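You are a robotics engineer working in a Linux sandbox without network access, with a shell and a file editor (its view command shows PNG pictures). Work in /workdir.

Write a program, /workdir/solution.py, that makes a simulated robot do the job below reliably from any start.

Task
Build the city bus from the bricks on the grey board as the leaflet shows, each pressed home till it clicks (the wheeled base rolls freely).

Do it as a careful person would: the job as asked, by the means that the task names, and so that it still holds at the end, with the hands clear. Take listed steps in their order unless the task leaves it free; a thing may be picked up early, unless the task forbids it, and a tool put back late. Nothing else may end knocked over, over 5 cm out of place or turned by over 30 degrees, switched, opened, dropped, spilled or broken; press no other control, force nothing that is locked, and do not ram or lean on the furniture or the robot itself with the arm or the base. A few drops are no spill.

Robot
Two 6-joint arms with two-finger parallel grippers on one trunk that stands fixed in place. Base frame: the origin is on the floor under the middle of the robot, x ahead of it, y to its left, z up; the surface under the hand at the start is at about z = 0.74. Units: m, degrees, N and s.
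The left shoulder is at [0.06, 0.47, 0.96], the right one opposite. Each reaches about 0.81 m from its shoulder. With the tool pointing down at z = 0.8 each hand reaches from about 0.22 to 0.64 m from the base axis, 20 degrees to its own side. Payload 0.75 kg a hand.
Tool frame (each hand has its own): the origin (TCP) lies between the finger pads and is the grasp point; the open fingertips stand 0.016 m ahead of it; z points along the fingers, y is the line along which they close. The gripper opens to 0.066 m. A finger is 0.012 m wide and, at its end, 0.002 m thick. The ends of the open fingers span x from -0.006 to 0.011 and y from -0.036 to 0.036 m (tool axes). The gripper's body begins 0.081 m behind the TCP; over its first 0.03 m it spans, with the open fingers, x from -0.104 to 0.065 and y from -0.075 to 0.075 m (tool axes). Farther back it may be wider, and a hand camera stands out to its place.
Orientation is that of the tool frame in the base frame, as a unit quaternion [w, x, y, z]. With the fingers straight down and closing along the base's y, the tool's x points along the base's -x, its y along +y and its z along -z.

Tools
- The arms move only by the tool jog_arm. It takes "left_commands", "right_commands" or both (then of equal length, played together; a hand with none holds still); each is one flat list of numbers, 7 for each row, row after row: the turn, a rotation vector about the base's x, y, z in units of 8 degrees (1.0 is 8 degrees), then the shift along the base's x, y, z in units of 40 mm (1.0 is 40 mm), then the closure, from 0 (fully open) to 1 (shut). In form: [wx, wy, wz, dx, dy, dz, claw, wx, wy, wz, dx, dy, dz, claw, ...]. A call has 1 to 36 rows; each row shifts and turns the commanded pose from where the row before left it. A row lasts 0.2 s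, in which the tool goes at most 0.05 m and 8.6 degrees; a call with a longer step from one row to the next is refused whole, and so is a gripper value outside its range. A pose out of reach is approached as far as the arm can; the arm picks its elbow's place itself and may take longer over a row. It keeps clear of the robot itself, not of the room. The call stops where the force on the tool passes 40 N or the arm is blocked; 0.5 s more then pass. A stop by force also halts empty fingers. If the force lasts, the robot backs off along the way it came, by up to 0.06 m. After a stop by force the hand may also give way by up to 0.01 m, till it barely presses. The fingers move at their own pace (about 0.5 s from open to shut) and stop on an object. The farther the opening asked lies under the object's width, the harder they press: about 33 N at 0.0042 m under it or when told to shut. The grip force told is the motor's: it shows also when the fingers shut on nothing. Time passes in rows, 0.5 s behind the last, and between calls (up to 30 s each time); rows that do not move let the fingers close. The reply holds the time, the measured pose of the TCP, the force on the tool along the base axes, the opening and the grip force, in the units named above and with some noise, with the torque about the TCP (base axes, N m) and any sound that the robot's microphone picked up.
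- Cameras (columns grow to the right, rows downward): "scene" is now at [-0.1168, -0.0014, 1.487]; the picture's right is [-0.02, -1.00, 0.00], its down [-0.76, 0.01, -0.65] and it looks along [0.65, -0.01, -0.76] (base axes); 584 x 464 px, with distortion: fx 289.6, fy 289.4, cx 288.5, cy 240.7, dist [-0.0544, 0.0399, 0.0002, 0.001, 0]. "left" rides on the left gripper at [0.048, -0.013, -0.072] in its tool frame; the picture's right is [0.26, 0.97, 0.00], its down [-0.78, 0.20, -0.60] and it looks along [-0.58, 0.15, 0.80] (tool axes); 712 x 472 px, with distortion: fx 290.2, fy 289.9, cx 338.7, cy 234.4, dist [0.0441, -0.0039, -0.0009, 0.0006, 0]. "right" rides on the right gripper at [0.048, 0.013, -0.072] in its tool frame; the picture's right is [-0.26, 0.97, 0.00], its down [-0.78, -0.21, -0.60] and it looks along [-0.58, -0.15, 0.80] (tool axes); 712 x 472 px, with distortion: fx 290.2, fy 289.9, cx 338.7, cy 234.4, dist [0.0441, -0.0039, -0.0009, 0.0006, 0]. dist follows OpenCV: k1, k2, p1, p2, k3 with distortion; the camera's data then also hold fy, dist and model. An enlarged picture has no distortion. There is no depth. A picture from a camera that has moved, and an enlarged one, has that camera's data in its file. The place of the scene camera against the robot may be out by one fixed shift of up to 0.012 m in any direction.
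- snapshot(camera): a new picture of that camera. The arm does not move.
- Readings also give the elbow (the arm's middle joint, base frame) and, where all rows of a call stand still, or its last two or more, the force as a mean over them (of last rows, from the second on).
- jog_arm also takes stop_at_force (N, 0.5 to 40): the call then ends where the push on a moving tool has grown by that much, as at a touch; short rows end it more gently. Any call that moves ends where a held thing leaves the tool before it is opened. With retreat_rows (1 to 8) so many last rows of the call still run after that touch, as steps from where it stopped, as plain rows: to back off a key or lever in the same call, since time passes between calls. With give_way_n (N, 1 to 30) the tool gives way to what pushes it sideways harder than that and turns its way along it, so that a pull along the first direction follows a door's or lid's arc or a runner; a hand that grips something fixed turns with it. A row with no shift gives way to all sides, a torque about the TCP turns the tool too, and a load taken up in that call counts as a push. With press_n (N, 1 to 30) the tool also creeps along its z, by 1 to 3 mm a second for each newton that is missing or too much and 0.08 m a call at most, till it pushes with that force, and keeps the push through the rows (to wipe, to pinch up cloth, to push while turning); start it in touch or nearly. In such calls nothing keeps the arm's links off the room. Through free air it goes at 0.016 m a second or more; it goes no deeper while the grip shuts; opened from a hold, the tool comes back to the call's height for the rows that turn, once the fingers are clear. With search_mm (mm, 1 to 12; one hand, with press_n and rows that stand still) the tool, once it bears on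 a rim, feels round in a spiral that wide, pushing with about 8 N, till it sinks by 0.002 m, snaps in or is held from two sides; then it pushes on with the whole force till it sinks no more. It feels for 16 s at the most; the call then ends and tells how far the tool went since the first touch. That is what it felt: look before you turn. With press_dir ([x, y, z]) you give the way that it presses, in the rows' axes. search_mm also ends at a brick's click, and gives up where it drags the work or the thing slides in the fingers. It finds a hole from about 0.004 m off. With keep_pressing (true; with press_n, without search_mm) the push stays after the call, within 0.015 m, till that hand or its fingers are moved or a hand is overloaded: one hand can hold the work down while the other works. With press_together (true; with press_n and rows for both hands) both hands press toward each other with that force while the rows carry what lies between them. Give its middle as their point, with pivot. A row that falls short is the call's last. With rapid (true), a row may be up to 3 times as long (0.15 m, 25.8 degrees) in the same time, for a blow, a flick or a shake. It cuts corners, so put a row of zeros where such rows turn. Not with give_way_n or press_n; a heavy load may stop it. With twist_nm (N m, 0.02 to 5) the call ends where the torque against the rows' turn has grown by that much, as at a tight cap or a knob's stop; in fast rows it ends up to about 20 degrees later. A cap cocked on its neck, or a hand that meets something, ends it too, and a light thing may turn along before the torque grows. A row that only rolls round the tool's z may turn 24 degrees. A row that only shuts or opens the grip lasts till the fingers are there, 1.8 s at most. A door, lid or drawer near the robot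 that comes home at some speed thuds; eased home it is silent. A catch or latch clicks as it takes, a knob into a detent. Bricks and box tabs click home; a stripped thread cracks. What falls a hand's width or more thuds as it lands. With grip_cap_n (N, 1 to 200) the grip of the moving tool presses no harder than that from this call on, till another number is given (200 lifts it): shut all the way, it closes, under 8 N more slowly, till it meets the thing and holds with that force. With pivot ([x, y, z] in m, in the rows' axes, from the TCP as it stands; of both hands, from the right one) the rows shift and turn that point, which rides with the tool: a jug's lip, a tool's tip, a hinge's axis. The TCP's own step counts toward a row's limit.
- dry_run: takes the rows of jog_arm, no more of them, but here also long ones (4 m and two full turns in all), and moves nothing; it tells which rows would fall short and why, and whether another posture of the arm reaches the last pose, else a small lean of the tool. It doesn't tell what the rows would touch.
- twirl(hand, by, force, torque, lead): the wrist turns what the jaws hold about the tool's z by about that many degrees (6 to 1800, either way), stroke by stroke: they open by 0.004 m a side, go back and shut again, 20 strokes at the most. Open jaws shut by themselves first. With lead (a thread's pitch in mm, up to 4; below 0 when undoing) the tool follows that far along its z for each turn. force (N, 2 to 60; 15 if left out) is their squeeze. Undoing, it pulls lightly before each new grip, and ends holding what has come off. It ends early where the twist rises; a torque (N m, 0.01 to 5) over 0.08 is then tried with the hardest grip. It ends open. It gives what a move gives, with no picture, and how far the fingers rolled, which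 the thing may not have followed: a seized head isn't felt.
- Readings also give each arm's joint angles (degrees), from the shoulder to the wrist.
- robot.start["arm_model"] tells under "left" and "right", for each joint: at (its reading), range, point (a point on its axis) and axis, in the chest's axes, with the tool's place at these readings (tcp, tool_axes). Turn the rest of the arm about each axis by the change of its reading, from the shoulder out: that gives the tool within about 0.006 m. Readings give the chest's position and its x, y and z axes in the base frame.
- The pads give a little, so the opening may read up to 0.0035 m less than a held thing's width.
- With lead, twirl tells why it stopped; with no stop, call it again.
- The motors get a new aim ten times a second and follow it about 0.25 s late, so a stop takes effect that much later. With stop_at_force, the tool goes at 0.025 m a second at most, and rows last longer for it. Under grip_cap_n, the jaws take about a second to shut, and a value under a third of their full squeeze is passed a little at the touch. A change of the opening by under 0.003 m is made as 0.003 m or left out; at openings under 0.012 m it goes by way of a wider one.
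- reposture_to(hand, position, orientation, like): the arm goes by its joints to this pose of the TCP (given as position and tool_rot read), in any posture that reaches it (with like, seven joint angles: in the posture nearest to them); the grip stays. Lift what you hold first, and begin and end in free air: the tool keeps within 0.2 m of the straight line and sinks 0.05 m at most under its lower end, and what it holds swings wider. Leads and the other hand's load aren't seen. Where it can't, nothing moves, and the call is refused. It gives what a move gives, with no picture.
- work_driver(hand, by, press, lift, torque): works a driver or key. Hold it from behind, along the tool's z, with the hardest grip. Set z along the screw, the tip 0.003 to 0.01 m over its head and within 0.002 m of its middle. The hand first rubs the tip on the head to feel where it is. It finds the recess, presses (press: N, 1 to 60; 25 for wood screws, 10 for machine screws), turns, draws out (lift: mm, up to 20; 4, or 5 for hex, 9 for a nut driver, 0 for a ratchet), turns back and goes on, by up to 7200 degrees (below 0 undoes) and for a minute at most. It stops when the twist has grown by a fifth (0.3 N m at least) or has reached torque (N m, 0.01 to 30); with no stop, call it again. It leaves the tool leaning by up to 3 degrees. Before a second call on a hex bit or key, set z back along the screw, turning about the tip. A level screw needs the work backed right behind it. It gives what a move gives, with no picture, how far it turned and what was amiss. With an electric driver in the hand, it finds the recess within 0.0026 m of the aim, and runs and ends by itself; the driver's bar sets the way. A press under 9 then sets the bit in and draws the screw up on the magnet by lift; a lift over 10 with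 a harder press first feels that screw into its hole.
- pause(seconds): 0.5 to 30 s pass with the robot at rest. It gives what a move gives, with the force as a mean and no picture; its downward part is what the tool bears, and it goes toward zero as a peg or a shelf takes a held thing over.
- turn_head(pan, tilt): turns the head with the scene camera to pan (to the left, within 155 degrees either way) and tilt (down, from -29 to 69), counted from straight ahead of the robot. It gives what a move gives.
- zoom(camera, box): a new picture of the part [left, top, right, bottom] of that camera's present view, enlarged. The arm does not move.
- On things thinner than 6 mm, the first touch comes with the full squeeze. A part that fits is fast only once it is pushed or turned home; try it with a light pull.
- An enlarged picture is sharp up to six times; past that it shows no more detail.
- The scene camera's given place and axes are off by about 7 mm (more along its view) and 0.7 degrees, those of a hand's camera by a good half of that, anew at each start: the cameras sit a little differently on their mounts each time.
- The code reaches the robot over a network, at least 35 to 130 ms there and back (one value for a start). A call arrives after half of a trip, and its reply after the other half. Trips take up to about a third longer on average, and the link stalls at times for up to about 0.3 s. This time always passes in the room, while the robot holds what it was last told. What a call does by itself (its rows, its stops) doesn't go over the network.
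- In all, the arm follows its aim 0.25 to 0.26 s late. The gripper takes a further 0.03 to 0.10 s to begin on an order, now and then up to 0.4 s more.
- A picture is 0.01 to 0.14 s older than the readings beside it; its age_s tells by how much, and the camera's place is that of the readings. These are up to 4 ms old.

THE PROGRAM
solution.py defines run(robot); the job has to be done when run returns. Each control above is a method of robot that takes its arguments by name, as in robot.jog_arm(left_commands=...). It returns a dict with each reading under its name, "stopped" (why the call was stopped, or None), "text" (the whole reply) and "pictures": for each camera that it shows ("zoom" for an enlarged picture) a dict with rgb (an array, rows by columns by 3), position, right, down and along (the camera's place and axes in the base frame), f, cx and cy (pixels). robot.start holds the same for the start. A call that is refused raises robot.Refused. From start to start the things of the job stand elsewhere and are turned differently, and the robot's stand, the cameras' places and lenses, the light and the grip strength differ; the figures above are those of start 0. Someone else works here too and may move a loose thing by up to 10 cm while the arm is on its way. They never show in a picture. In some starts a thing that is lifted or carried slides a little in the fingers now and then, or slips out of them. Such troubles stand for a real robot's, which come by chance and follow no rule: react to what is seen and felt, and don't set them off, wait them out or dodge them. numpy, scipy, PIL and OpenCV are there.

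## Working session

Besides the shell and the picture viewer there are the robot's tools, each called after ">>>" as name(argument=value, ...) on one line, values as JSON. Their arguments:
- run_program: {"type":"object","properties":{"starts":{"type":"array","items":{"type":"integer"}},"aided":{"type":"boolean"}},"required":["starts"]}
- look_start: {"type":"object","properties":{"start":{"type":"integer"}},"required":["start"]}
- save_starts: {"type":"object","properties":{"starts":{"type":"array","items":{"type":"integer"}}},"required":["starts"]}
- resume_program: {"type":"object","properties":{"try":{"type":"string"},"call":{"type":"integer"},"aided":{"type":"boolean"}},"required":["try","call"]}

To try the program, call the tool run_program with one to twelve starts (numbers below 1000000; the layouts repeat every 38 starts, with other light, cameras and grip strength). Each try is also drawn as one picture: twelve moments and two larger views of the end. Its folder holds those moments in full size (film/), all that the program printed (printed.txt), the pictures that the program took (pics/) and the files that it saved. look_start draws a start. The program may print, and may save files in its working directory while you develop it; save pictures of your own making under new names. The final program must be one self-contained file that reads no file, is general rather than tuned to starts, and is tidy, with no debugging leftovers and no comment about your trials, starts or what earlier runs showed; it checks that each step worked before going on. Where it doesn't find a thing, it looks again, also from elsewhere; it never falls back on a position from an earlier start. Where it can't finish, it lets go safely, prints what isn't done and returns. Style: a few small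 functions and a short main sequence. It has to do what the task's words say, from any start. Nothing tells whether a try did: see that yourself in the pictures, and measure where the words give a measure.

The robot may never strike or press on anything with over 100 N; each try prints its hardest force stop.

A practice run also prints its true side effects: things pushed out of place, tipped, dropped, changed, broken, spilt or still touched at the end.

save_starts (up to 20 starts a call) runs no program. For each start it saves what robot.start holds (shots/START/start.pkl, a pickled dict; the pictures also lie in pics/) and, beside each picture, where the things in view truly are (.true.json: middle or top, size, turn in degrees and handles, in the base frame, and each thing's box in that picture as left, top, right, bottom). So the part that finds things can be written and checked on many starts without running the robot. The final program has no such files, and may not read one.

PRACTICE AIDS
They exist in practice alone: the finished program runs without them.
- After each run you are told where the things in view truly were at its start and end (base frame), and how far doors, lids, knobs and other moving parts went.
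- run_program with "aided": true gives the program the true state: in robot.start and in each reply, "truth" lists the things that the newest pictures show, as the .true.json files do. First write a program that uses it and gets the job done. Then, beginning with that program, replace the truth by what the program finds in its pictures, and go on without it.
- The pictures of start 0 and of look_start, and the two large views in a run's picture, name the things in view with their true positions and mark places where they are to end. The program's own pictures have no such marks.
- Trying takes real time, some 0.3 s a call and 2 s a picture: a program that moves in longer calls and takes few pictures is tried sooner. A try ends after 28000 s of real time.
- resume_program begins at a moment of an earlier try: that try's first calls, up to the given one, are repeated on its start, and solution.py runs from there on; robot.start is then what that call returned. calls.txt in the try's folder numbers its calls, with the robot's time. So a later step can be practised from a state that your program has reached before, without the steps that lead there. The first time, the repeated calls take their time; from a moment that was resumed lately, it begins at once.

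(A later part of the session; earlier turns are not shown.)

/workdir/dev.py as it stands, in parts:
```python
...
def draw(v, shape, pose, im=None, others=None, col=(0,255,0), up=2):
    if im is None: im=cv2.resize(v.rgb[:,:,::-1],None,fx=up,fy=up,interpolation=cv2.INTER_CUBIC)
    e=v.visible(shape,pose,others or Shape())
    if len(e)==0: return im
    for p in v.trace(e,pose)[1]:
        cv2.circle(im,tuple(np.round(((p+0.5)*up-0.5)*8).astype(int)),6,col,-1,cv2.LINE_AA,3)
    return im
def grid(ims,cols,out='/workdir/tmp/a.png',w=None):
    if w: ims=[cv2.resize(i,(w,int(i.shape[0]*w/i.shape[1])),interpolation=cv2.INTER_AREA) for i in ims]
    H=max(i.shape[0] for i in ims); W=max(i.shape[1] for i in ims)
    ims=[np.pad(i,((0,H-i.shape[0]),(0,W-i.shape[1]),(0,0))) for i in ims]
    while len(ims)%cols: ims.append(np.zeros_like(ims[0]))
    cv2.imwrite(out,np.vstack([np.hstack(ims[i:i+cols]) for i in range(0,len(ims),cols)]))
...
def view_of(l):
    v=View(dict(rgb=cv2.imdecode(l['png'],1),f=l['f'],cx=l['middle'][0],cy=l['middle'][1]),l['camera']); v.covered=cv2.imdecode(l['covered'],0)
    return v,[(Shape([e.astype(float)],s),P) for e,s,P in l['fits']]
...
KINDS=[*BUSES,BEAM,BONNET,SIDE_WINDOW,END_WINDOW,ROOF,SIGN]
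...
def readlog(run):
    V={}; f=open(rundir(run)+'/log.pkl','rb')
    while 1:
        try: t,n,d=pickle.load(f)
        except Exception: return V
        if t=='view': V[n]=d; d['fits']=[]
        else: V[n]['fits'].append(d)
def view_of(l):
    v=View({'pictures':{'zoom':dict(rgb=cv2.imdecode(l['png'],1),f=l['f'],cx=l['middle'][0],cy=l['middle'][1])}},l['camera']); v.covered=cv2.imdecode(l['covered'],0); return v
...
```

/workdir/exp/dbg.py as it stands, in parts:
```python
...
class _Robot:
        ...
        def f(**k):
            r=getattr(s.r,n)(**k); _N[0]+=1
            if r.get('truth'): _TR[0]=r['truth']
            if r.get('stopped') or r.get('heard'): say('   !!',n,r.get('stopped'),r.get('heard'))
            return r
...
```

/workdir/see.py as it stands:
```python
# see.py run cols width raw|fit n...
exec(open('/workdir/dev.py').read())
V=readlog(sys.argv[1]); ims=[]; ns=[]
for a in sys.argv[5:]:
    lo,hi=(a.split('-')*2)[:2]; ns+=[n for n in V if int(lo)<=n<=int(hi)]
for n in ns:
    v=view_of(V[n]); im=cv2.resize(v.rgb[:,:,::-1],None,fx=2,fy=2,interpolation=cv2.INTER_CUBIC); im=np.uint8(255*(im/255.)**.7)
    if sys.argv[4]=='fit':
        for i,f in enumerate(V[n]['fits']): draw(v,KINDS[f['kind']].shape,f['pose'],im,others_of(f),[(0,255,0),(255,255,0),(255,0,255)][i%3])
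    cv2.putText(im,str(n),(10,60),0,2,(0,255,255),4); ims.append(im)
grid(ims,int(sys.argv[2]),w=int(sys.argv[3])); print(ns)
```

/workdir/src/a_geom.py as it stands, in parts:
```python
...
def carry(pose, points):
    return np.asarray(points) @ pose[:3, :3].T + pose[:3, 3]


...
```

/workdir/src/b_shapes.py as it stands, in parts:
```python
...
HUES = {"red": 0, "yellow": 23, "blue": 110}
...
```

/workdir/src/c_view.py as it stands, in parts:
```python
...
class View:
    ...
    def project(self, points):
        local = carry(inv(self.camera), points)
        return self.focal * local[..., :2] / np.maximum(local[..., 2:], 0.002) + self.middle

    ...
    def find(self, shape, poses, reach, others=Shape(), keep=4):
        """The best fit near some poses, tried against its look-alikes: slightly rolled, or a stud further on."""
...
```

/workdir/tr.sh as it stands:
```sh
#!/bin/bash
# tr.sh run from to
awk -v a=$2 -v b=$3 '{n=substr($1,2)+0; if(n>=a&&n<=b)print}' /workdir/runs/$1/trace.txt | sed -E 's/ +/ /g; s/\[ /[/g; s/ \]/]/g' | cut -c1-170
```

```bash
cd /workdir; ./tr.sh 014_start10 415 442; echo; ./tr.sh 014_start12 135 150
```

```text
[415] go [-1.1 0.2 -3.2] [0. 0.5 0.2] F[3.5 0.3 -7.2] w14.4
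[416] fit yellow 0.79/143 [-0.2 0.5 0.1][0.2 0.2 -0.4]
[416] attach
[417] GO [1.2 0.4 1.] [-0.1 -0.5 0.1] F[0.6 -0.2 3.9] w14.4
[418] fit yellow 0.77/135 [0.2 -0.7 0.3][-1. -0.1 -0.]
[418] fit black 0.72/489 [9.9 3.2 3.1][0.2 -0.7 -1.4]
[418] anchor [26.8 -0.4 -0.5] [-1.2 1.6 3.7] q [20. -42. 57. 1. 73. -102.] sag [0.1 -1.4 -0.3 0. -0.2 -0.1] fr [0.22, 0.86, 0.35, 0.07, 0.3, 0.29]
[419] go [0.6 -0.5 0.9] [-0.2 -0.4 -0.] F[-2. 0.6 3.9] w14.4
[420] fit yellow 0.78/140 [-0. 0. -0.][0.1 0. -0.1]
[420] fit black 0.75/424 [0.5 -0.2 -0.1][0. -0.4 -0.2]
[421] GO [0.4 -0.5 2.1] [0.1 0. -0.] F[4.8 -0.8 7.] w14.4
[422] push 6 [-0.3 0.1 -0.9] F[-5.6 0.8 8.2] w14.4
[423] fit yellow 0.78/139 [0. 0.1 -0.][0.1 -0.1 -0.1]
[423] fit black 0.74/388 [-0.5 -0. -0.3][0.1 0.1 0.2]
[423] misfit [0.2 2.6] [0. -0.1 2.6][0.2 0.1 -0.2] hold [-0.5 0.1 25.9][-0.5 0.6 -179.7]
[423] press
[424] push 12 [-1. 3.2 -1.6] F[4.2 0.3 13.2] w14.4
[425] !! jog_arm None click
[425] push 17 [-0.1 0.8 -0.9] F[9.6 -0.2 19.4] w14.4
[426] fit yellow 0.78/139 [0.1 0.1 0.][0.1 -0.2 -0.]
[426] fit black 0.74/376 [4.1 -0.1 -0.][-0. 0. -0.]
[426] misfit [0.3 0.1] [-0. -0.3 0.1][0.2 -0.1 0.] hold [-0.5 0.1 25.9][-0.8 0.5 -179.7]
[426] let_go
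[427] push 0 [-0.1 0.5 0.4] F[1.4 -0.6 -1.9] w14.4
[428] grip 30 F[-6.2 -0.2 -2.6] w29.4 0.0
[429] go [-0.2 0.6 -0.1] [0.2 0.1 0.1] F[1.7 -0.3 -7.6] w29.4
[430] fit black 0.72/576 [1.3 0.1 -0.2][-0.2 -0.1 0.1]
[430] withdraw
[431] GO [-1.4 -0.2 5.2] [-0. -0.9 0.3] F[6.2 0.1 -1.2] w29.4
[437] fit black 0.75/1014 [9.6 7.2 14.1][-0.6 0.6 -0.2]
[438] fit white 0.60/85 [-0.3 -0. 0.2][2.6 -1.4 0.]
[438] survey missing []
[438] MOVE step 5 left the white window cost 40034 at [834.2 -172.9 782.6][6.8 179.9 -0.] to [484.8 9.4 753.8][-0.2 127.2 -127.2] w64 bother 2.0 t1075 cpu251
[438] pick
[440] !! jog_arm stopped in row 5 (left hand): the force on the tool passed its limit at 40 N (the readings are from after the stop); the commanded pose is now the measur
[440] SETBACK the left arm was stopped: stopped in row 5 (left hand): the force on the tool passed its limit at 40 N (the readings are from after the stop); the commanded
[440] withdraw
[442] GO [2.1 -1.8 17.] [0.7 -2.3 0.5] F[9.6 -1.4 0.6] w65.9

[135] grip 30 F[-0.3 0.2 -0.6] w29.5 0.2
[136] go [0.8 0.3 0.7] [-0. -0.1 -0.1] F[8.1 2.1 -9.6] w29.5
[136] withdraw
[138] GO [-5. -0.5 0.6] [-0.6 -0. -0.4] F[0.5 1. -5.3] w29.5
[144] fit blue 0.75/207 [1.3 -1. -7.6][0.2 -0.3 1.2]
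[145] fit black 0.68/654 [-1.2 -2.4 -2.5][0.5 0.1 0.]
[145] survey missing []
[145] MOVE step 1 right the blue 1x8 brick cost 9 at [426.5 -131.6 746.][0. 0. 165.4] to None w16 bother 0.0 t376 cpu99
[145] pick
[146] GO [0.7 -1.2 -1.] [-0. 0. 0.1] F[-13.6 0.2 0.9] w29.5
[147] fit blue 0.56/53 [-36.2 38.4 10.5][1.8 3.1 -3.3]
[147] SETBACK the blue 1x8 brick is not where it was
[147] withdraw
[148] GO [-3.7 -1.4 1.2] [-0.3 -0.1 -0.2] F[3.1 0.2 -3.8] w29.5
```

```bash
cd /workdir && for r in 013_start8 014_start6 014_start10 014_start12; do echo == $r; grep -E "misfit|MOVE.*to None" runs/$r/trace.txt | sed -E 's/ +/ /g; s/\[ /[/g; s/ \]/]/g; s/cost.*//; s/ hold.*//' | uniq; done | cut -c1-90
```

```text
== 013_start8
[47] MOVE step 0 right the blue 1x8 brick 
[69] misfit [0.4 3.5] [0.1 -0. 3.5][-0.3 0.3 0.3]
[116] MOVE step 1 right the blue 1x8 brick 
[140] misfit [2. 4.8] [-0.5 -1.1 4.8][-1.2 -0.6 0.8]
[146] misfit [2.4 4.7] [-0.2 -1.7 4.7][-1. -0.7 0.6]
[152] misfit [0.4 3.6] [0.4 0.2 3.6][-0.6 0. 0.]
[169] MOVE step 2 right the red sloped brick 
[191] misfit [0.3 3.4] [0.2 -0.2 3.4][-0.6 -0.2 0.2]
[206] MOVE step 3 right the yellow window 
[225] misfit [0.2 2.4] [-0.1 -0.2 2.4][0.7 0.4 0.]
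[267] MOVE step 4 right the yellow window 
[285] misfit [0.6 3.5] [-0. 0.5 3.5][0.8 0.1 -0.1]
[328] MOVE step 5 right the white window 
[344] misfit [0.7 2.9] [-0.1 0.1 2.9][-1.3 -3. 1.]
[385] MOVE step 6 right the white window 
[401] misfit [0.8 1.6] [-0.2 0.8 1.6][0.1 0.7 0.2]
[414] MOVE step 7 right the red 4x4 plate 
[439] misfit [0.6 4.4] [0.3 -0.4 4.4][-0.8 -0.1 0.4]
[480] MOVE step 8 right the red 4x4 plate 
[504] misfit [1.6 -2.] [1.2 -0.2 -2.][-0.7 -6.9 0.3]
[516] misfit [1.5 -1.8] [1.2 -0.2 -1.8][-0.7 -6.5 0.1]
[528] misfit [0.9 -0.5] [0.8 -0. -0.5][-0.1 -4.3 -0.]
== 014_start6
[106] MOVE step 0 right the blue 1x8 brick 
[126] misfit [0.4 3.3] [-0.1 -0.4 3.3][-0.3 -0.3 -0.1]
[132] misfit [0.3 0.3] [-0. -0.3 0.3][0.2 -0.1 0.]
[173] MOVE step 1 right the blue 1x8 brick 
[192] misfit [0.4 4.] [-0.1 0.2 4.][-0.2 0.2 0.2]
[197] misfit [0.5 1.] [-0.1 0.3 1.][0.2 0. 0.2]
[208] MOVE step 2 right the red sloped brick 
[224] misfit [0.3 3.5] [0.1 -0.3 3.5][0.4 -0.3 0.1]
[231] misfit [0.4 0.5] [0.1 -0.4 0.5][-0.5 -0.3 0.]
[274] MOVE step 3 right the yellow window 
[298] misfit [1.3 4.8] [0.4 1.3 4.8][0.8 -0.4 -0.1]
[306] misfit [0.8 5.3] [-0.1 0.7 5.3][-1. -0.3 0.]
[313] misfit [0.6 0.5] [0. -0.4 0.5][3. 0.1 -0.4]
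[350] MOVE step 4 right the yellow window 
[371] misfit [0.7 5.1] [-0.1 0.7 5.1][0.1 0.2 -0.1]
[375] misfit [1. 2.6] [-0.3 0.7 2.6][0.9 0.4 -0.5]
[387] misfit [0.9 2.1] [-0.1 0.7 2.1][0.8 0.2 -0.3]
[388] misfit [0.9 2.2] [-0.1 0.7 2.2][0.8 0.2 -0.2]
== 014_start10
[115] MOVE step 0 right the blue 1x8 brick 
[133] misfit [0.3 3.1] [0.2 0.2 3.1][0.9 0.1 -0.1]
[137] misfit [0.3 -0.1] [0.1 0.3 -0.1][1. -0.2 0.]
[182] MOVE step 1 right the blue 1x8 brick 
[198] misfit [0.1 3.5] [-0. -0. 3.5][-0. 0.1 0.]
[203] misfit [0.1 0.3] [-0. -0. 0.3][0.2 0. 0.]
[215] MOVE step 2 right the red sloped brick 
[309] MOVE step 2 right the red sloped brick 
[326] misfit [0.6 3.6] [-0. -0.5 3.6][-0.5 0.2 -0.2]
[333] misfit [0.6 0.5] [0. -0.5 0.5][-0.3 -0.2 -0.1]
[345] MOVE step 3 right the yellow window 
[363] misfit [0.7 1.3] [-0.2 0.6 1.3][0.8 0.3 -0.3]
[365] misfit [0.7 0.1] [-0.1 0.5 0.1][0.9 -0.1 -0.3]
[405] MOVE step 4 right the yellow window 
[423] misfit [0.2 2.6] [0. -0.1 2.6][0.2 0.1 -0.2]
[426] misfit [0.3 0.1] [-0. -0.3 0.1][0.2 -0.1 0.]
== 014_start12
[53] MOVE step 0 right the blue 1x8 brick 
[71] misfit [0.7 3.2] [-0. -0.5 3.2][-0.5 -0.1 -0.2]
[75] misfit [0.5 0.4] [-0.1 -0.3 0.4][-0.4 0.1 -0.1]
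[145] MOVE step 1 right the blue 1x8 brick 
[155] MOVE step 1 right the blue 1x8 brick 
[173] misfit [1.3 5.2] [0.2 -0.7 5.2][-0.2 0.5 -0.6]
[179] misfit [1.1 5.2] [0.1 -0.9 5.2][-0.3 0.5 -0.2]
[185] misfit [1. 5.] [0.3 -0.8 5.][0.1 0.4 -0.2]
[193] misfit [1.3 5.1] [-0.2 -0.9 5.1][-0.6 0.4 -0.3]
[199] misfit [0.4 4.] [-0.4 0.4 4.][-0.4 0.2 -0.]
[204] misfit [0.3 0.7] [-0.3 0.2 0.7][-1. 0.3 0.]
[215] MOVE step 2 right the red sloped brick 
[239] misfit [1.7 4.8] [-0.6 -1.5 4.8][-0.1 0.2 0.4]
[251] misfit [0.9 3.8] [-0. -0.8 3.8][-0.5 0.4 0.2]
[255] misfit [0.8 0.9] [-0.1 -0.8 0.9][-0.4 0.6 0.]
[266] MOVE step 3 right the yellow window 
[282] misfit [0.3 2.3] [0.1 -0.2 2.3][-0.8 0.1 -0.2]
[284] misfit [0.3 0.5] [0.1 -0.2 0.5][-0.8 -0.1 -0.2]
[321] MOVE step 4 right the yellow window 
[347] misfit [0.7 4.9] [0. -0.5 4.9][-2.9 -0.3 -0.3]
[354] misfit [0.7 5.] [0. -0.4 5.][-2.7 -0.2 -0.4]
[366] misfit [1.2 5.] [1.2 -0.4 5.][-2.6 -0.3 -0.6]
[378] misfit [0.9 4.8] [-0.2 0.8 4.8][0.1 0.1 0.2]
[385] misfit [0.5 1.] [-0. -0.4 1.][4.5 -0.1 0.1]
```

```bash
cd /workdir && ./tr.sh 014_start12 164 199 | grep -v "fit blue"; ./tr.sh 014_start12 118 134 | grep -E "anchor|fit"; ./tr.sh 014_start12 155 160
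```

```text
[164] grip 0 F[0. 0.4 4.6] w14.6 27.5
[164] anchor [-11.8 0.7 -0.9] [-1.5 0.8 4.] q [33. -35. 68. 1. 57. 53.] sag [0. -1.2 -0.3 -0.1 -0. 0.3] fr [0.11, 0.84, 0.24, 0.29, 0.18, 0.09]
[165] go [-0.9 -0.5 -1.] [-0.1 0.1 -0.] F[4.6 -0.1 -7.3] w14.6
[166] attach
[167] GO [-1.6 -0.3 -0.8] [0.2 0.3 -0.5] F[-15.7 -0.3 0.3] w14.6
[168] fit black 0.78/272 [-0.8 -0.1 -0.4][1. -0.1 0.5]
[168] anchor [-13.3 1.4 -0.4] [-1.7 0.4 3.5] q [10. -35. 52. 2. 72. -76.] sag [0. -1.2 -0.4 -0.1 -0. 0.2] fr [0.11, 0.83, 0.29, 0.29, 0.2, 0.09]
[169] go [-0. 0.1 -1.9] [-0.2 0.1 -0.2] F[2.7 -0.1 3.7] w14.6
[170] fit black 0.78/216 [0. 0.4 0.1][0.5 0. -0.2]
[171] GO [1.2 1.6 4.] [0. -0. -0.2] F[5.1 0.1 10.8] w14.6
[172] push 6 [-0.1 0. 0.1] F[-1.9 0.8 8.2] w14.6
[173] fit black 0.76/197 [1.4 0.1 -0.1][0.1 0.1 0.1]
[173] misfit [1.3 5.2] [0.2 -0.7 5.2][-0.2 0.5 -0.6] hold [-0.2 -0.4 5.3][-1.5 -1.2 0.4]
[173] misfit [1.3 5.2] [0.2 -0.7 5.2][-0.2 0.5 -0.6] hold [-0.2 -0.4 5.3][-1.5 -1.2 0.4]
[174] push 0 [-0.3 0.6 0.2] F[-0.4 0.2 -1.4] w14.6
[175] go [-0.7 0.6 0.2] [-0.1 0.2 0.] F[2. -0. 5.4] w14.6
[176] fit black 0.77/218 [-0.1 0.4 0.2][0.1 -0. 0.1]
[177] GO [1.7 1.8 3.8] [-0.1 -0.2 -0.1] F[6.2 -0.3 11.6] w14.6
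[178] push 6 [-0.1 0. 0.1] F[-2.3 -0.1 9.9] w14.6
[179] fit black 0.77/199 [2.1 -0.5 -0.3][-0. -0.1 -0.]
[179] misfit [1.1 5.2] [0.1 -0.9 5.2][-0.3 0.5 -0.2] hold [-0.2 -0.4 5.3][-1.4 -1.6 0.6]
[179] misfit [1.1 5.2] [0.1 -0.9 5.2][-0.3 0.5 -0.2] hold [-0.2 -0.4 5.3][-1.4 -1.6 0.6]
[180] push 0 [-0.3 -0.3 0.2] F[-7.8 0.3 -1.2] w14.6
[181] go [-0.4 0.1 -0.5] [0. -0.2 -0.2] F[0.3 0.1 3.6] w14.6
[182] fit black 0.78/219 [-0.6 0.1 0.2][-0.1 0. -0.1]
[183] GO [0.7 -0.7 4.3] [-0. 0. -0.1] F[-3.1 0.5 7.2] w14.6
[184] push 6 [0.1 -0.1 -0.3] F[10. -0.2 10.1] w14.6
[185] fit black 0.78/203 [-1. -0. -0.1][-0. 0. 0.1]
[185] misfit [1. 5.] [0.3 -0.8 5.][0.1 0.4 -0.2] hold [-0.2 -0.4 5.3][-1.4 -2.1 0.6]
[185] misfit [1. 5.] [0.3 -0.8 5.][0.1 0.4 -0.2] hold [-0.2 -0.4 5.3][-1.4 -2.1 0.6]
[186] push 0 [-0.1 -0.1 0.2] F[4. 0.2 -0.8] w14.6
[187] go [0.8 0.4 0.1] [0.2 -0. -0.] F[1.4 0.4 4.2] w14.6
[188] fit black 0.78/220 [-0.8 0.2 0.2][0. -0. -0.]
[189] go [-0.1 0.4 -0.] [-0.1 0.4 0.] F[-1.5 -0.1 4.3] w14.6
[190] fit black 0.79/229 [-0.1 -0. -0.][0.1 -0. 0.1]
[191] GO [0.7 0.1 3.6] [-0.1 -0.4 -0.3] F[2.1 -0.4 11.] w14.6
[192] push 6 [-0. -0.2 0.] F[-0.7 0.5 10.6] w14.6
[193] fit black 0.76/193 [-0. -0.1 -0.5][-0.2 0.1 -0.1]
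[193] misfit [1.3 5.1] [-0.2 -0.9 5.1][-0.6 0.4 -0.3] hold [-0.2 -0.3 5.3][-1. -2.4 0.5]
[193] misfit [1.3 5.1] [-0.2 -0.9 5.1][-0.6 0.4 -0.3] hold [-0.2 -0.3 5.3][-1. -2.4 0.5]
[194] push 0 [-0.2 -0.5 0.6] F[-6.8 -0.1 -1.6] w14.6
[195] go [0.7 0.2 0.7] [-0. -0.2 -0.1] F[1.3 -0.3 3.2] w14.6
[196] fit black 0.74/203 [-0.6 -0.1 0.4][0. -0.1 -0.]
[197] GO [-0.4 -0.1 3.] [-0.1 -0.2 0.] F[-2.3 -0.1 9.1] w14.6
[198] push 6 [-0.1 -0.5 -0.2] F[11.4 -1. 11.2] w14.6
[199] fit black 0.74/189 [-0.5 0. -0.2][0. 0. 0.1]
[199] misfit [0.4 4.] [-0.4 0.4 4.][-0.4 0.2 -0.] hold [-0.1 -0.2 5.3][-0.8 -2.5 0.5]
[199] press
[119] fit blue 0.61/103 [1.1 0.4 1.2][-1.8 0.9 -1.3]
[121] fit blue 0.63/111 [2.1 -0.2 0.3][0.5 -0.2 0.]
[123] fit blue 0.70/106 [-0.5 -0.4 -2.8][-0.1 -2.4 0.3]
[124] anchor [-7.7 6.1 6.9] [-1.6 2.1 1.5] q [62. -50. 86. -50. 45. -81.] sag [0. -1.2 -0.3 -0.1 -0.1 0.2] fr [0.1, 0.82, 0.29, 0.28, 0.17, 0.15]
[126] fit blue 0.66/58 [-0.4 2.2 -0.4][-1.3 -0.2 -0.9]
[130] fit blue 0.64/69 [0.4 -0.4 1.][1.3 0.4 0.5]
[130] fit blue 0.64/69 [65.5 1.3 -36.8][1.3 -89.3 -1.2]
[155] fit blue 0.75/206 [10.9 -3.5 -6.9][-0.2 0. -16.9]
[155] survey missing []
[155] MOVE step 1 right the blue 1x8 brick cost 9 at [463.4 -193.2 746.][-0. 0. -16.9] to None w16 bother 0.0 t408 cpu111
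[155] pick
[156] GO [-0.4 0.2 -0.9] [-0.3 0. -0.1] F[-11. 0.1 1.5] w29.5
[157] fit blue 0.77/180 [0.3 3.5 7.][-2.9 1.1 -2.2]
[157] anchor [-10.5 0.6 -0.2] [-1.2 1. 3.7] q [33. -45. 71. 2. 62. 50.] sag [0. -1.2 -0.2 -0.4 -0. 0.3] fr [0.1, 0.83, 0.33, 0.13, 0.18, 0.09]
[158] go [-2. 0. -1.5] [-0.4 0.3 0.2] F[3.1 -0.4 2.7] w29.5
[159] fit blue 0.81/197 [0.8 -0.3 0.7][-1. 0.5 -0.1]
[160] go [-0.4 -1.6 -0.] [-0.2 -0. -0.5] F[1.2 0.2 4.2] w29.5
```

```bash
cd /workdir && python see.py 014_start12 3 640 fit 144 147 157 173 347 385 && echo ok
```

```text
[144, 147, 157, 173, 347, 385]
ok
```

View /workdir/tmp/a.png

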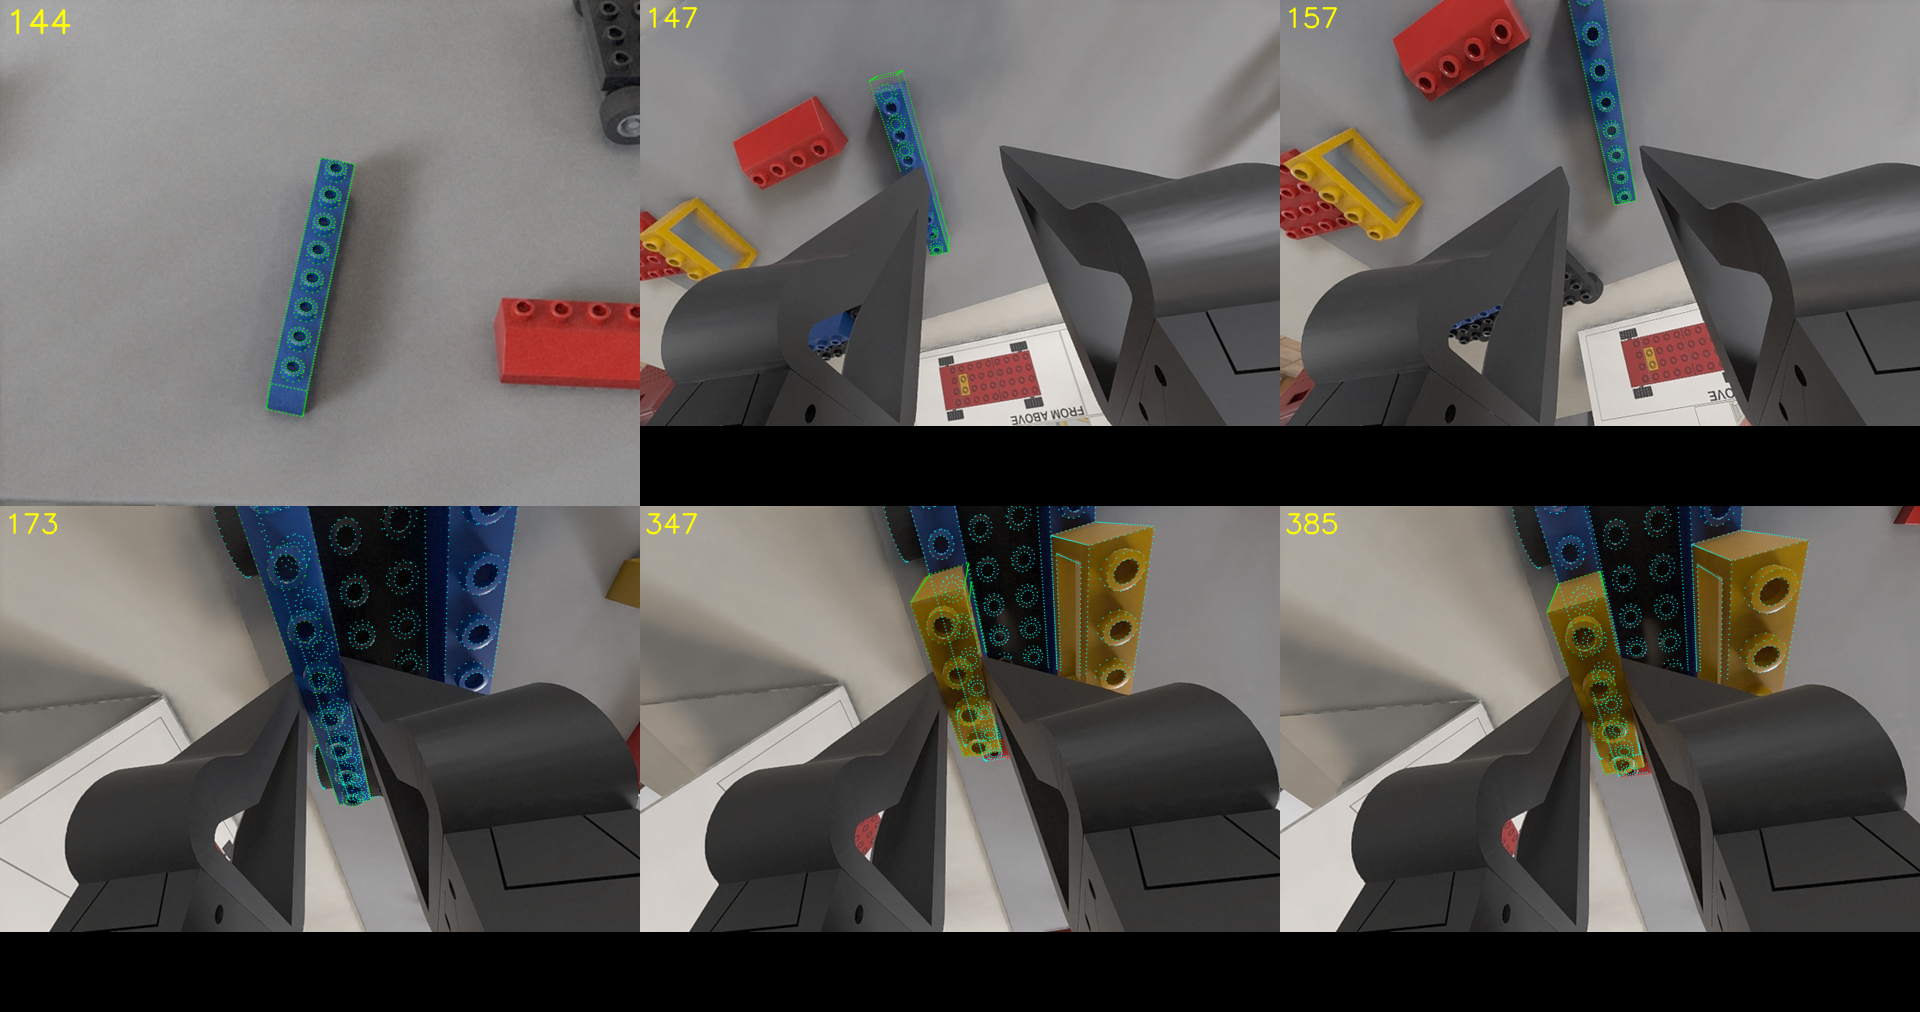

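```bash
cd /workdir && ./tr.sh 014_start12 339 398 | uniq | sed -E 's/ F\[[^]]* ([-0-9.]+)\]/ Fz\1/' | cut -c1-120
```

```text
[339] go [0.5 -0. 2.3] [-0.1 -0.4 0.3] Fz4.8 w14.6
[340] fit yellow 0.76/146 [0.2 -2.1 0.4][-2.8 -0. 0.1]
[340] fit black 0.76/370 [0.1 0.1 -0.3][-0.1 -0.2 -0.1]
[341] go [0.4 -0.3 1.2] [-0.2 -0.3 -0.1] Fz3.8 w14.6
[342] fit yellow 0.79/141 [-0.5 1.9 -0.3][2.6 0.5 0.]
[342] fit black 0.74/380 [0.2 -0.1 0.1][0.1 -0. -0.]
[343] go [-0.3 0.3 0.7] [0.1 -0.1 0.1] Fz3.7 w14.6
[344] fit yellow 0.81/130 [0.4 0.1 0.3][0.3 -0.4 -0.]
[344] fit black 0.74/374 [-0.3 0.2 -0.1][0.1 0.2 -0.]
[345] GO [1.4 0.1 3.7] [0.2 -0. -0.2] Fz9.8 w14.6
[346] push 6 [0. 0. 0.] Fz9.5 w14.6
[347] fit yellow 0.77/151 [0.4 -1.9 0.2][-2.9 -0.5 -0.2]
[347] fit black 0.75/360 [0.1 0.1 0.][0. -0. 0.]
[347] misfit [0.7 4.9] [0. -0.5 4.9][-2.9 -0.3 -0.3] hold [-0.3 1.1 26.][-1.1 7.3 -179.8]
[347] press
[348] push 12 [0.1 -0.4 -0.1] Fz15.3 w14.6
[349] push 17 [0. 0. -0.1] Fz20.1 w14.6
[350] push 22 [-0.1 -0.4 -0.2] Fz23.6 w14.6
[351] push 26 [0.3 -0.1 -0.1] Fz28.4 w14.6
[352] push 30 [-0.2 -2. -0.7] Fz28.2 w14.6
[353] push 33 [-0.9 -2.5 -2.3] Fz28.4 w14.6
[354] fit yellow 0.77/146 [-0.1 -0. 3.2][0.2 0.1 0.]
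[354] fit black 0.74/324 [-5.6 -0. -0.5][-0. 0.1 0.]
[354] misfit [0.7 5.] [0. -0.4 5.][-2.7 -0.2 -0.4] hold [-0.2 1.2 22.9][-0.9 6.9 -179.8]
[355] push 0 [0.3 0.1 1.3] Fz-2.2 w14.6
[356] go [0.4 -0.3 0.1] [0.3 0.2 -0.] Fz2.8 w14.6
[357] fit yellow 0.79/134 [-0.1 1.6 0.1][2.4 -0. -0.]
[357] fit black 0.74/359 [0. -0.1 0.3][-0.1 -0.1 -0.1]
[358] go [0.5 -0.1 -0.7] [-0.2 0. 0.2] Fz4.6 w14.6
[359] fit yellow 0.77/150 [0.1 -1.5 0.1][-2.2 -0.1 -0.1]
[359] fit black 0.74/345 [-0.1 0.3 0.3][0.1 0. -0.]
[360] go [0.9 0.1 -0.5] [-0.2 -0. 0.1] Fz4.8 w14.6
[361] fit yellow 0.80/138 [-0.2 1.6 -0.1][2.3 0.1 0.1]
[361] fit black 0.74/351 [0.1 -0.1 -0.4][-0.1 -0. -0.1]
[362] go [-1.8 0.7 -2.5] [0.1 -0. 0.1] Fz2.8 w14.6
[363] fit yellow 0.81/127 [-0.1 0.3 -0.1][0.4 0.1 0.2]
[363] fit black 0.75/348 [-0.1 -0.1 0.3][-0. -0. -0.1]
[364] GO [1.3 -1. 3.5] [0.1 -0.2 -0.2] Fz6.2 w14.6
[365] push 6 [0.1 -0. -0.2] Fz6.2 w14.6
[366] fit yellow 0.78/154 [0.6 -2. 0.4][-2.8 -0.6 -0.2]
[366] fit black 0.77/351 [-0.1 -0.2 -0.4][-0. 0.1 0.]
[366] misfit [1.2 5.] [1.2 -0.4 5.][-2.6 -0.3 -0.6] hold [-0.3 1.2 22.6][-1.6 6.8 -179.7]
[367] push 0 [-0.5 0.3 0.2] Fz-2. w14.6
[368] go [1.5 -0. 1.7] [0.2 -0.3 -0.1] Fz2.4 w14.6
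[369] fit yellow 0.79/140 [-0.3 1.6 -0.3][2.2 0.2 -0.]
[369] fit black 0.74/371 [0.3 0.3 0.][0. -0.1 0.2]
[370] go [0.4 0. 1.5] [-0.3 -0. -0.1] Fz5.1 w14.6
[371] fit yellow 0.78/148 [0.1 -1.2 0.2][-1.8 -0.1 -0.2]
[371] fit black 0.76/375 [-0. -0.2 0.1][-0. 0. -0.1]
[372] go [0.4 -0.5 1.3] [-0. 0.1 0.1] Fz3.3 w14.6
[373] fit yellow 0.79/134 [-0.1 1.1 -0.][1.7 0. 0.2]
[373] fit black 0.76/382 [-0.1 0.1 -0.2][-0. 0.1 -0.]
[374] go [-0.1 -0.2 -2.3] [0.2 0. 0.2] Fz2.3 w14.6
[375] fit yellow 0.76/148 [-0.6 -0.9 -0.3][-1.4 0.5 -0.1]
[375] fit black 0.77/372 [-0.1 0.1 0.5][0.1 -0. 0.]
[376] GO [1. 2.1 2.7] [-0.1 -0.3 -0.1] Fz9.6 w14.6
[377] push 6 [-0.1 0. 0.1] Fz9.5 w14.6
[378] fit yellow 0.80/164 [0.1 0.2 0.4][-0.1 0. 0.3]
[378] fit black 0.73/319 [1.9 -0.3 -0.6][-0.1 0. -0.]
[378] misfit [0.9 4.8] [-0.2 0.8 4.8][0.1 0.1 0.2] hold [0. 0.7 22.7][0.5 -5.9 179.9]
[378] press
[379] push 12 [0.1 -0.2 -0.1] Fz13.2 w14.6
[380] push 17 [-0.3 -0.7 0.1] Fz18. w14.6
[381] push 22 [-0.1 -0.2 -0.1] Fz24.5 w14.6
[382] push 26 [-3.6 -1.5 -9.] Fz17.9 w12.4
[383] push 30 [-0.3 -1. 0.] Fz29.4 w12.4
[384] push 33 [-0.1 -1. -0.2] Fz30.6 w12.4
[385] fit yellow 0.87/122 [-0.2 2.4 5.4][4.9 0.1 -0.1]
[385] fit black 0.75/314 [-4.8 0.2 -0.1][0.1 -0. -0.1]
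[385] misfit [0.5 1.] [-0. -0.4 1.][4.5 -0.1 0.1] hold [0.2 -0.2 17.4][-0.3 -1.8 -180.]
[386] push 0 [0.7 0.9 1.6] Fz-2. w12.4
[387] go [-0.2 -0.1 0.4] [-0. 0.2 0.] Fz2.6 w12.2
[388] fit yellow 0.88/149 [0. -0.2 0.1][-0.3 -0. 0.]
[388] fit black 0.77/324 [-0.1 -2. 10.7][-1.9 -0. -0.]
[389] go [-2.1 -0.6 -7.3] [-0.2 0.6 -0.1] Fz-0.3 w12.2
[390] fit yellow 0.88/133 [-0.1 0.3 -0.1][0.4 0. -0.1]
[390] fit black 0.77/336 [-1.1 -0.5 2.9][-2. 0.2 -0.2]
[391] go [-0.5 0.5 -2.] [-0.1 0.4 -0.1] Fz0.7 w12.2
[392] fit yellow 0.89/148 [0. -0.1 0.][-0.1 -0. 0.]
[392] fit black 0.78/338 [0.3 -2.2 8.3][-1.9 0.1 -0.2]
[393] go [-0.3 0.1 -2.3] [0.4 0.4 -0.5] Fz-0.3 w12.2
[394] fit yellow 0.89/151 [-0.1 -0.1 -0.][-0.1 0.1 0.]
[394] fit black 0.79/346 [0.7 -3. 7.9][-2. -0.3 -0.6]
[395] GO [-1.2 0.3 -1.8] [-0.2 0.2 0.2] Fz-1.2 w12.2
[396] push 6 [-3.7 0.2 -4.] Fz0.2 w12.2
[397] fit yellow 0.89/151 [0. 0. 0.][0. -0. 0.]
[397] fit black 0.78/332 [-1.2 3.5 -5.8][-1.9 0.4 0.1]
[397] SETBACK the black wheeled base does not stand level
[397] put
[398] GO [4.4 3.8 15.3] [0.4 -1.8 0.2] Fz11.6 w12.2
```

```bash
cd /workdir && cat > tmp/t12.py <<'E'
exec(open('/workdir/dev.py').read())
V=readlog(sys.argv[1]); ims=[]
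for n in map(int,sys.argv[2:]):
    v=view_of(V[n]); f=V[n]['fits'][0]; up=5
    im=cv2.resize(v.rgb[:,:,::-1],None,fx=up,fy=up,interpolation=cv2.INTER_CUBIC); im=np.uint8(255*(im/255.)**.7); raw=im.copy()
    sh=KINDS[f['kind']].shape; draw(v,sh,f['pose'],im,None,(0,255,0),up)
    p=v.project(carry(f['pose'],sh.points))*up; a=np.maximum(p.min(0)-40,0).astype(int); b=(p.max(0)+40).astype(int)
    ims+=[raw[a[1]:b[1],a[0]:b[0]],im[a[1]:b[1],a[0]:b[0]]]
    print(n,'eye in piece',carry(inv(f['pose']),v.camera[:3,3])*1000)
grid(ims,len(ims))
E
python tmp/t12.py 014_start12 344 347
```

```text
344 eye in piece [ 47.39 -11.27 117.79]
347 eye in piece [ 48.   -15.05 116.61]
```

View /workdir/tmp/a.png

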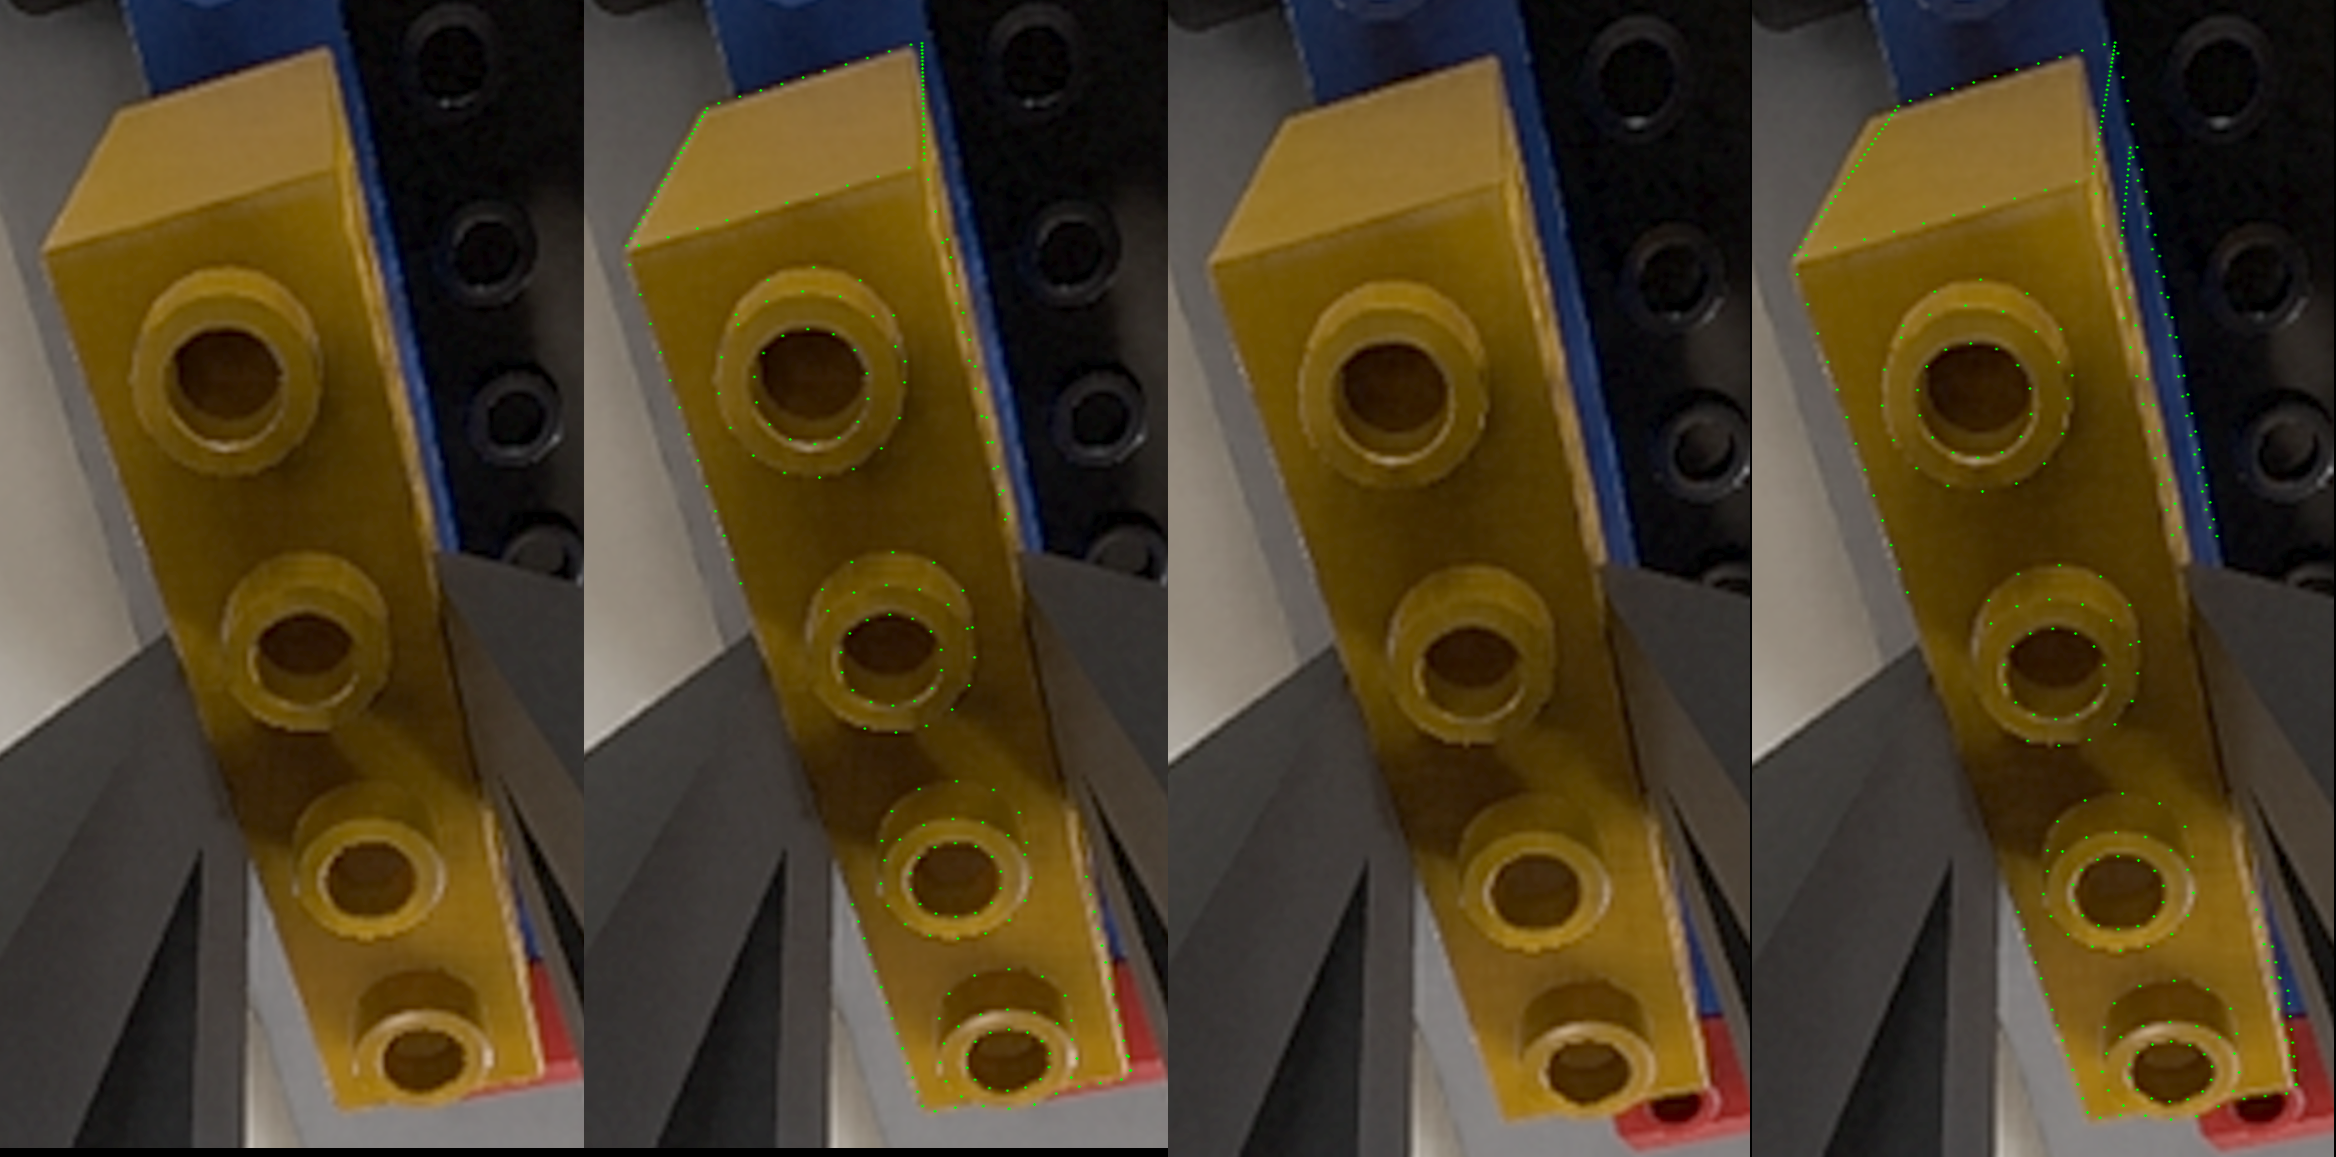

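```bash
cd /workdir
nproc; cat > tmp/t13.py <<'E'
# jitter of held-piece fits with variants
exec(open('/workdir/dev.py').read())
from multiprocessing import Pool
cv2.setNumThreads(1)
def own(view,colour,d):
    hue,vivid,light=cv2.split(cv2.cvtColor(view.rgb,cv2.COLOR_RGB2HSV).astype(np.float32))
    light/=np.percentile(light,90)
    m=(abs((hue-HUES[colour]+90)%180-90)<12)&(vivid>100)&(light>0.12) if colour in HUES else (vivid<90)&(light>0.3)
    p=copy.copy(view); p.edges=view.edges*cv2.blur(cv2.dilate(cv2.medianBlur(np.uint8(m),3),np.ones((d,d))).astype(np.float32),(3,3))[...,None]
    return p
def job(a):
    n,l=a; v=view_of(l); f=l['fits'][0]; k=KINDS[f['kind']]; out=[(inv(v.camera)@f['pose'],f['score'])]
    for d in (3,5):
        r=own(v,k.colour,d).find(k.shape,[f['start']],0.008); out.append((inv(v.camera)@r.pose,r.score))
    return n,f['kind'],out
for run in sys.argv[1:]:
    V=readlog(run); jobs=[(n,l) for n,l in V.items() if l['fits'][0]['reach']==0.008 and l['fits'][0]['kind']>10 and len(l['fits'])>1]
    with Pool(4) as p: R=p.map(job,jobs)
    groups=[]
    for r in R:
        if groups and groups[-1][-1][1]==r[1] and r[0]-groups[-1][-1][0]<12: groups[-1].append(r)
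        else: groups.append([r])
    for g in groups:
        if len(g)<3: continue
        s=''
        for j in range(3):
            P=np.array([(inv(g[-1][2][1][0])@r[2][j][0])[:3,3] for r in g])*1000
            s+=' | m%s j%s %.2f'%(P.mean(0).round(1),np.sqrt((np.diff(P,axis=0)**2).mean(0))[:2].round(1),np.mean([r[2][j][1] for r in g]))
        print(run[4:],g[0][0],len(g),KINDS[g[0][1]].colour,s.replace('  ',' '))
E
time OMP_NUM_THREADS=1 python tmp/t13.py 013_start8 014_start6 014_start12
```

```text
2
start6 119 5 blue  | m[-0. -0. -0.1] j[0. 0.3] 0.74 | m[-0.  0.1 -0.1] j[0. 0.1] 0.75 | m[-0.  0. -0.1] j[0. 0.2] 0.76
start6 187 4 blue  | m[ 0.1 -0.9 -0.3] j[0.1 0.1] 0.74 | m[ 0.1 -0.6 -0.2] j[0.1 0.4] 0.74 | m[ 0.1 -0.9 -0.3] j[0.1 0.2] 0.75
start6 219 4 red  | m[ 0.  0. -0.2] j[0. 0.1] 0.78 | m[ 0.  0. -0.3] j[0. 0.1] 0.77 | m[ 0.  0. -0.2] j[0. 0.1] 0.77
start6 289 9 yellow  | m[-0.7 -3.8 -7.1] j[0.3 1.8] 0.70 | m[-0.5 -5.2 -7.4] j[0.2 1.9] 0.76 | m[-0.5 -4.9 -7.3] j[0.2 2. ] 0.75
start6 364 16 yellow  | m[-0.1 -0.1 0.1] j[0. 0.2] 0.76 | m[-0. -0.1 0. ] j[0. 0.2] 0.77 | m[-0.1 -0.1 0.1] j[0. 0.2] 0.76
start12 66 4 blue  | m[-0. 0. -0.] j[0.1 0.3] 0.82 | m[ 0.  0.1 -0.1] j[0.1 0.3] 0.83 | m[-0. 0. -0.] j[0.1 0.3] 0.83
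start12 168 13 blue  | m[ 0.1 -0. -0.1] j[0.1 0.1] 0.83 | m[ 0.1 0.1 -0.1] j[0.1 0. ] 0.83 | m[ 0.1 -0. -0.1] j[0.1 0. ] 0.83
start12 228 12 red  | m[0. 0. 0.] j[0. 0.] 0.85 | m[ 0.  0. -0.1] j[0. 0.] 0.85 | m[-0. 0. -0.] j[0. 0.] 0.85
start12 277 4 yellow  | m[-0.1 -0.1 0. ] j[0.1 0.2] 0.85 | m[-0.3 0.1 -0.1] j[0.4 0.1] 0.87 | m[-0.1 -0.  0. ] j[0.2 0.2] 0.87
start12 338 22 yellow  | m[ 0.5 -2.2 -4.5] j[0.3 1.3] 0.81 | m[ 0.4 -1.5 -4.7] j[0.1 0.7] 0.83 | m[ 0.4 -1.6 -4.7] j[0.3 0.7] 0.83
real	0m38.663s
user	1m11.773s
sys	0m0.815s
```

```bash
cd /workdir && cat >> tmp/t13.py <<'E'
        if g[0][0] in (187,289,338):
            for j in range(3): print('    ',np.array([(inv(g[0][2][1][0])@r[2][j][0])[1,3]*1000 for r in g]).round(1))
E
OMP_NUM_THREADS=1 python tmp/t13.py 014_start6 014_start12 | grep -A3 -E " (187|289|338) " | cut -c1-150; python tmp/t12.py 014_start6 298 375
```

```text
start6 187 4 blue  | m[ 0.1 -0.9 -0.3] j[0.1 0.1] 0.74 | m[ 0.1 -0.6 -0.2] j[0.1 0.4] 0.74 | m[ 0.1 -0.9 -0.3] j[0.1 0.2] 0.75
     [0.1 0.1 0.  0.2]
     [0.  0.  0.5 1. ]
     [ 0.   0.  -0.   0.3]
--
start6 289 9 yellow  | m[-0.7 -3.8 -7.1] j[0.3 1.8] 0.70 | m[-0.5 -5.2 -7.4] j[0.2 1.9] 0.76 | m[-0.5 -4.9 -7.3] j[0.2 2. ] 0.75
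     [ 0.3  1.7 -0.1  0.8  0.9  2.3  2.7  1.6  4.7]
     [ 0.  -0.3 -0.2 -0.5 -0.3 -0.1 -0.2  0.1  4.5]
     [ 0.1 -0.1  0.1 -0.4 -0.2  0.2  0.2  0.2  4.7]
--
start12 338 22 yellow  | m[ 0.5 -2.2 -4.5] j[0.3 1.3] 0.81 | m[ 0.4 -1.5 -4.7] j[0.1 0.7] 0.83 | m[ 0.4 -1.6 -4.7] j[0.3 0.7] 0.83
     [-0.2 -2.3 -0.5 -0.4 -2.3 -2.2 -0.6 -2.1 -0.5 -0.2 -2.2 -0.6 -1.8 -0.7 -1.6 -1.4  1.2  1.   1.3  1.2  1.1  1.1]
     [ 0.  -0.4 -0.4 -0.3 -0.2 -0.3 -0.2 -0.2 -0.2 -0.2 -0.3 -0.5 -0.2 -0.5 -0.2 -1.2  1.3  1.3  1.3  1.4  1.3  1.4]
     [-0.1 -0.5 -0.5 -0.2 -0.3 -0.3 -0.4 -0.3 -0.3 -0.2 -0.3 -0.5 -0.3 -0.6 -0.5 -1.4  1.3  1.3  1.3  1.4  1.3  1.4]
298 eye in piece [-39.45  12.21 108.94]
375 eye in piece [-40.38   9.   109.04]
```

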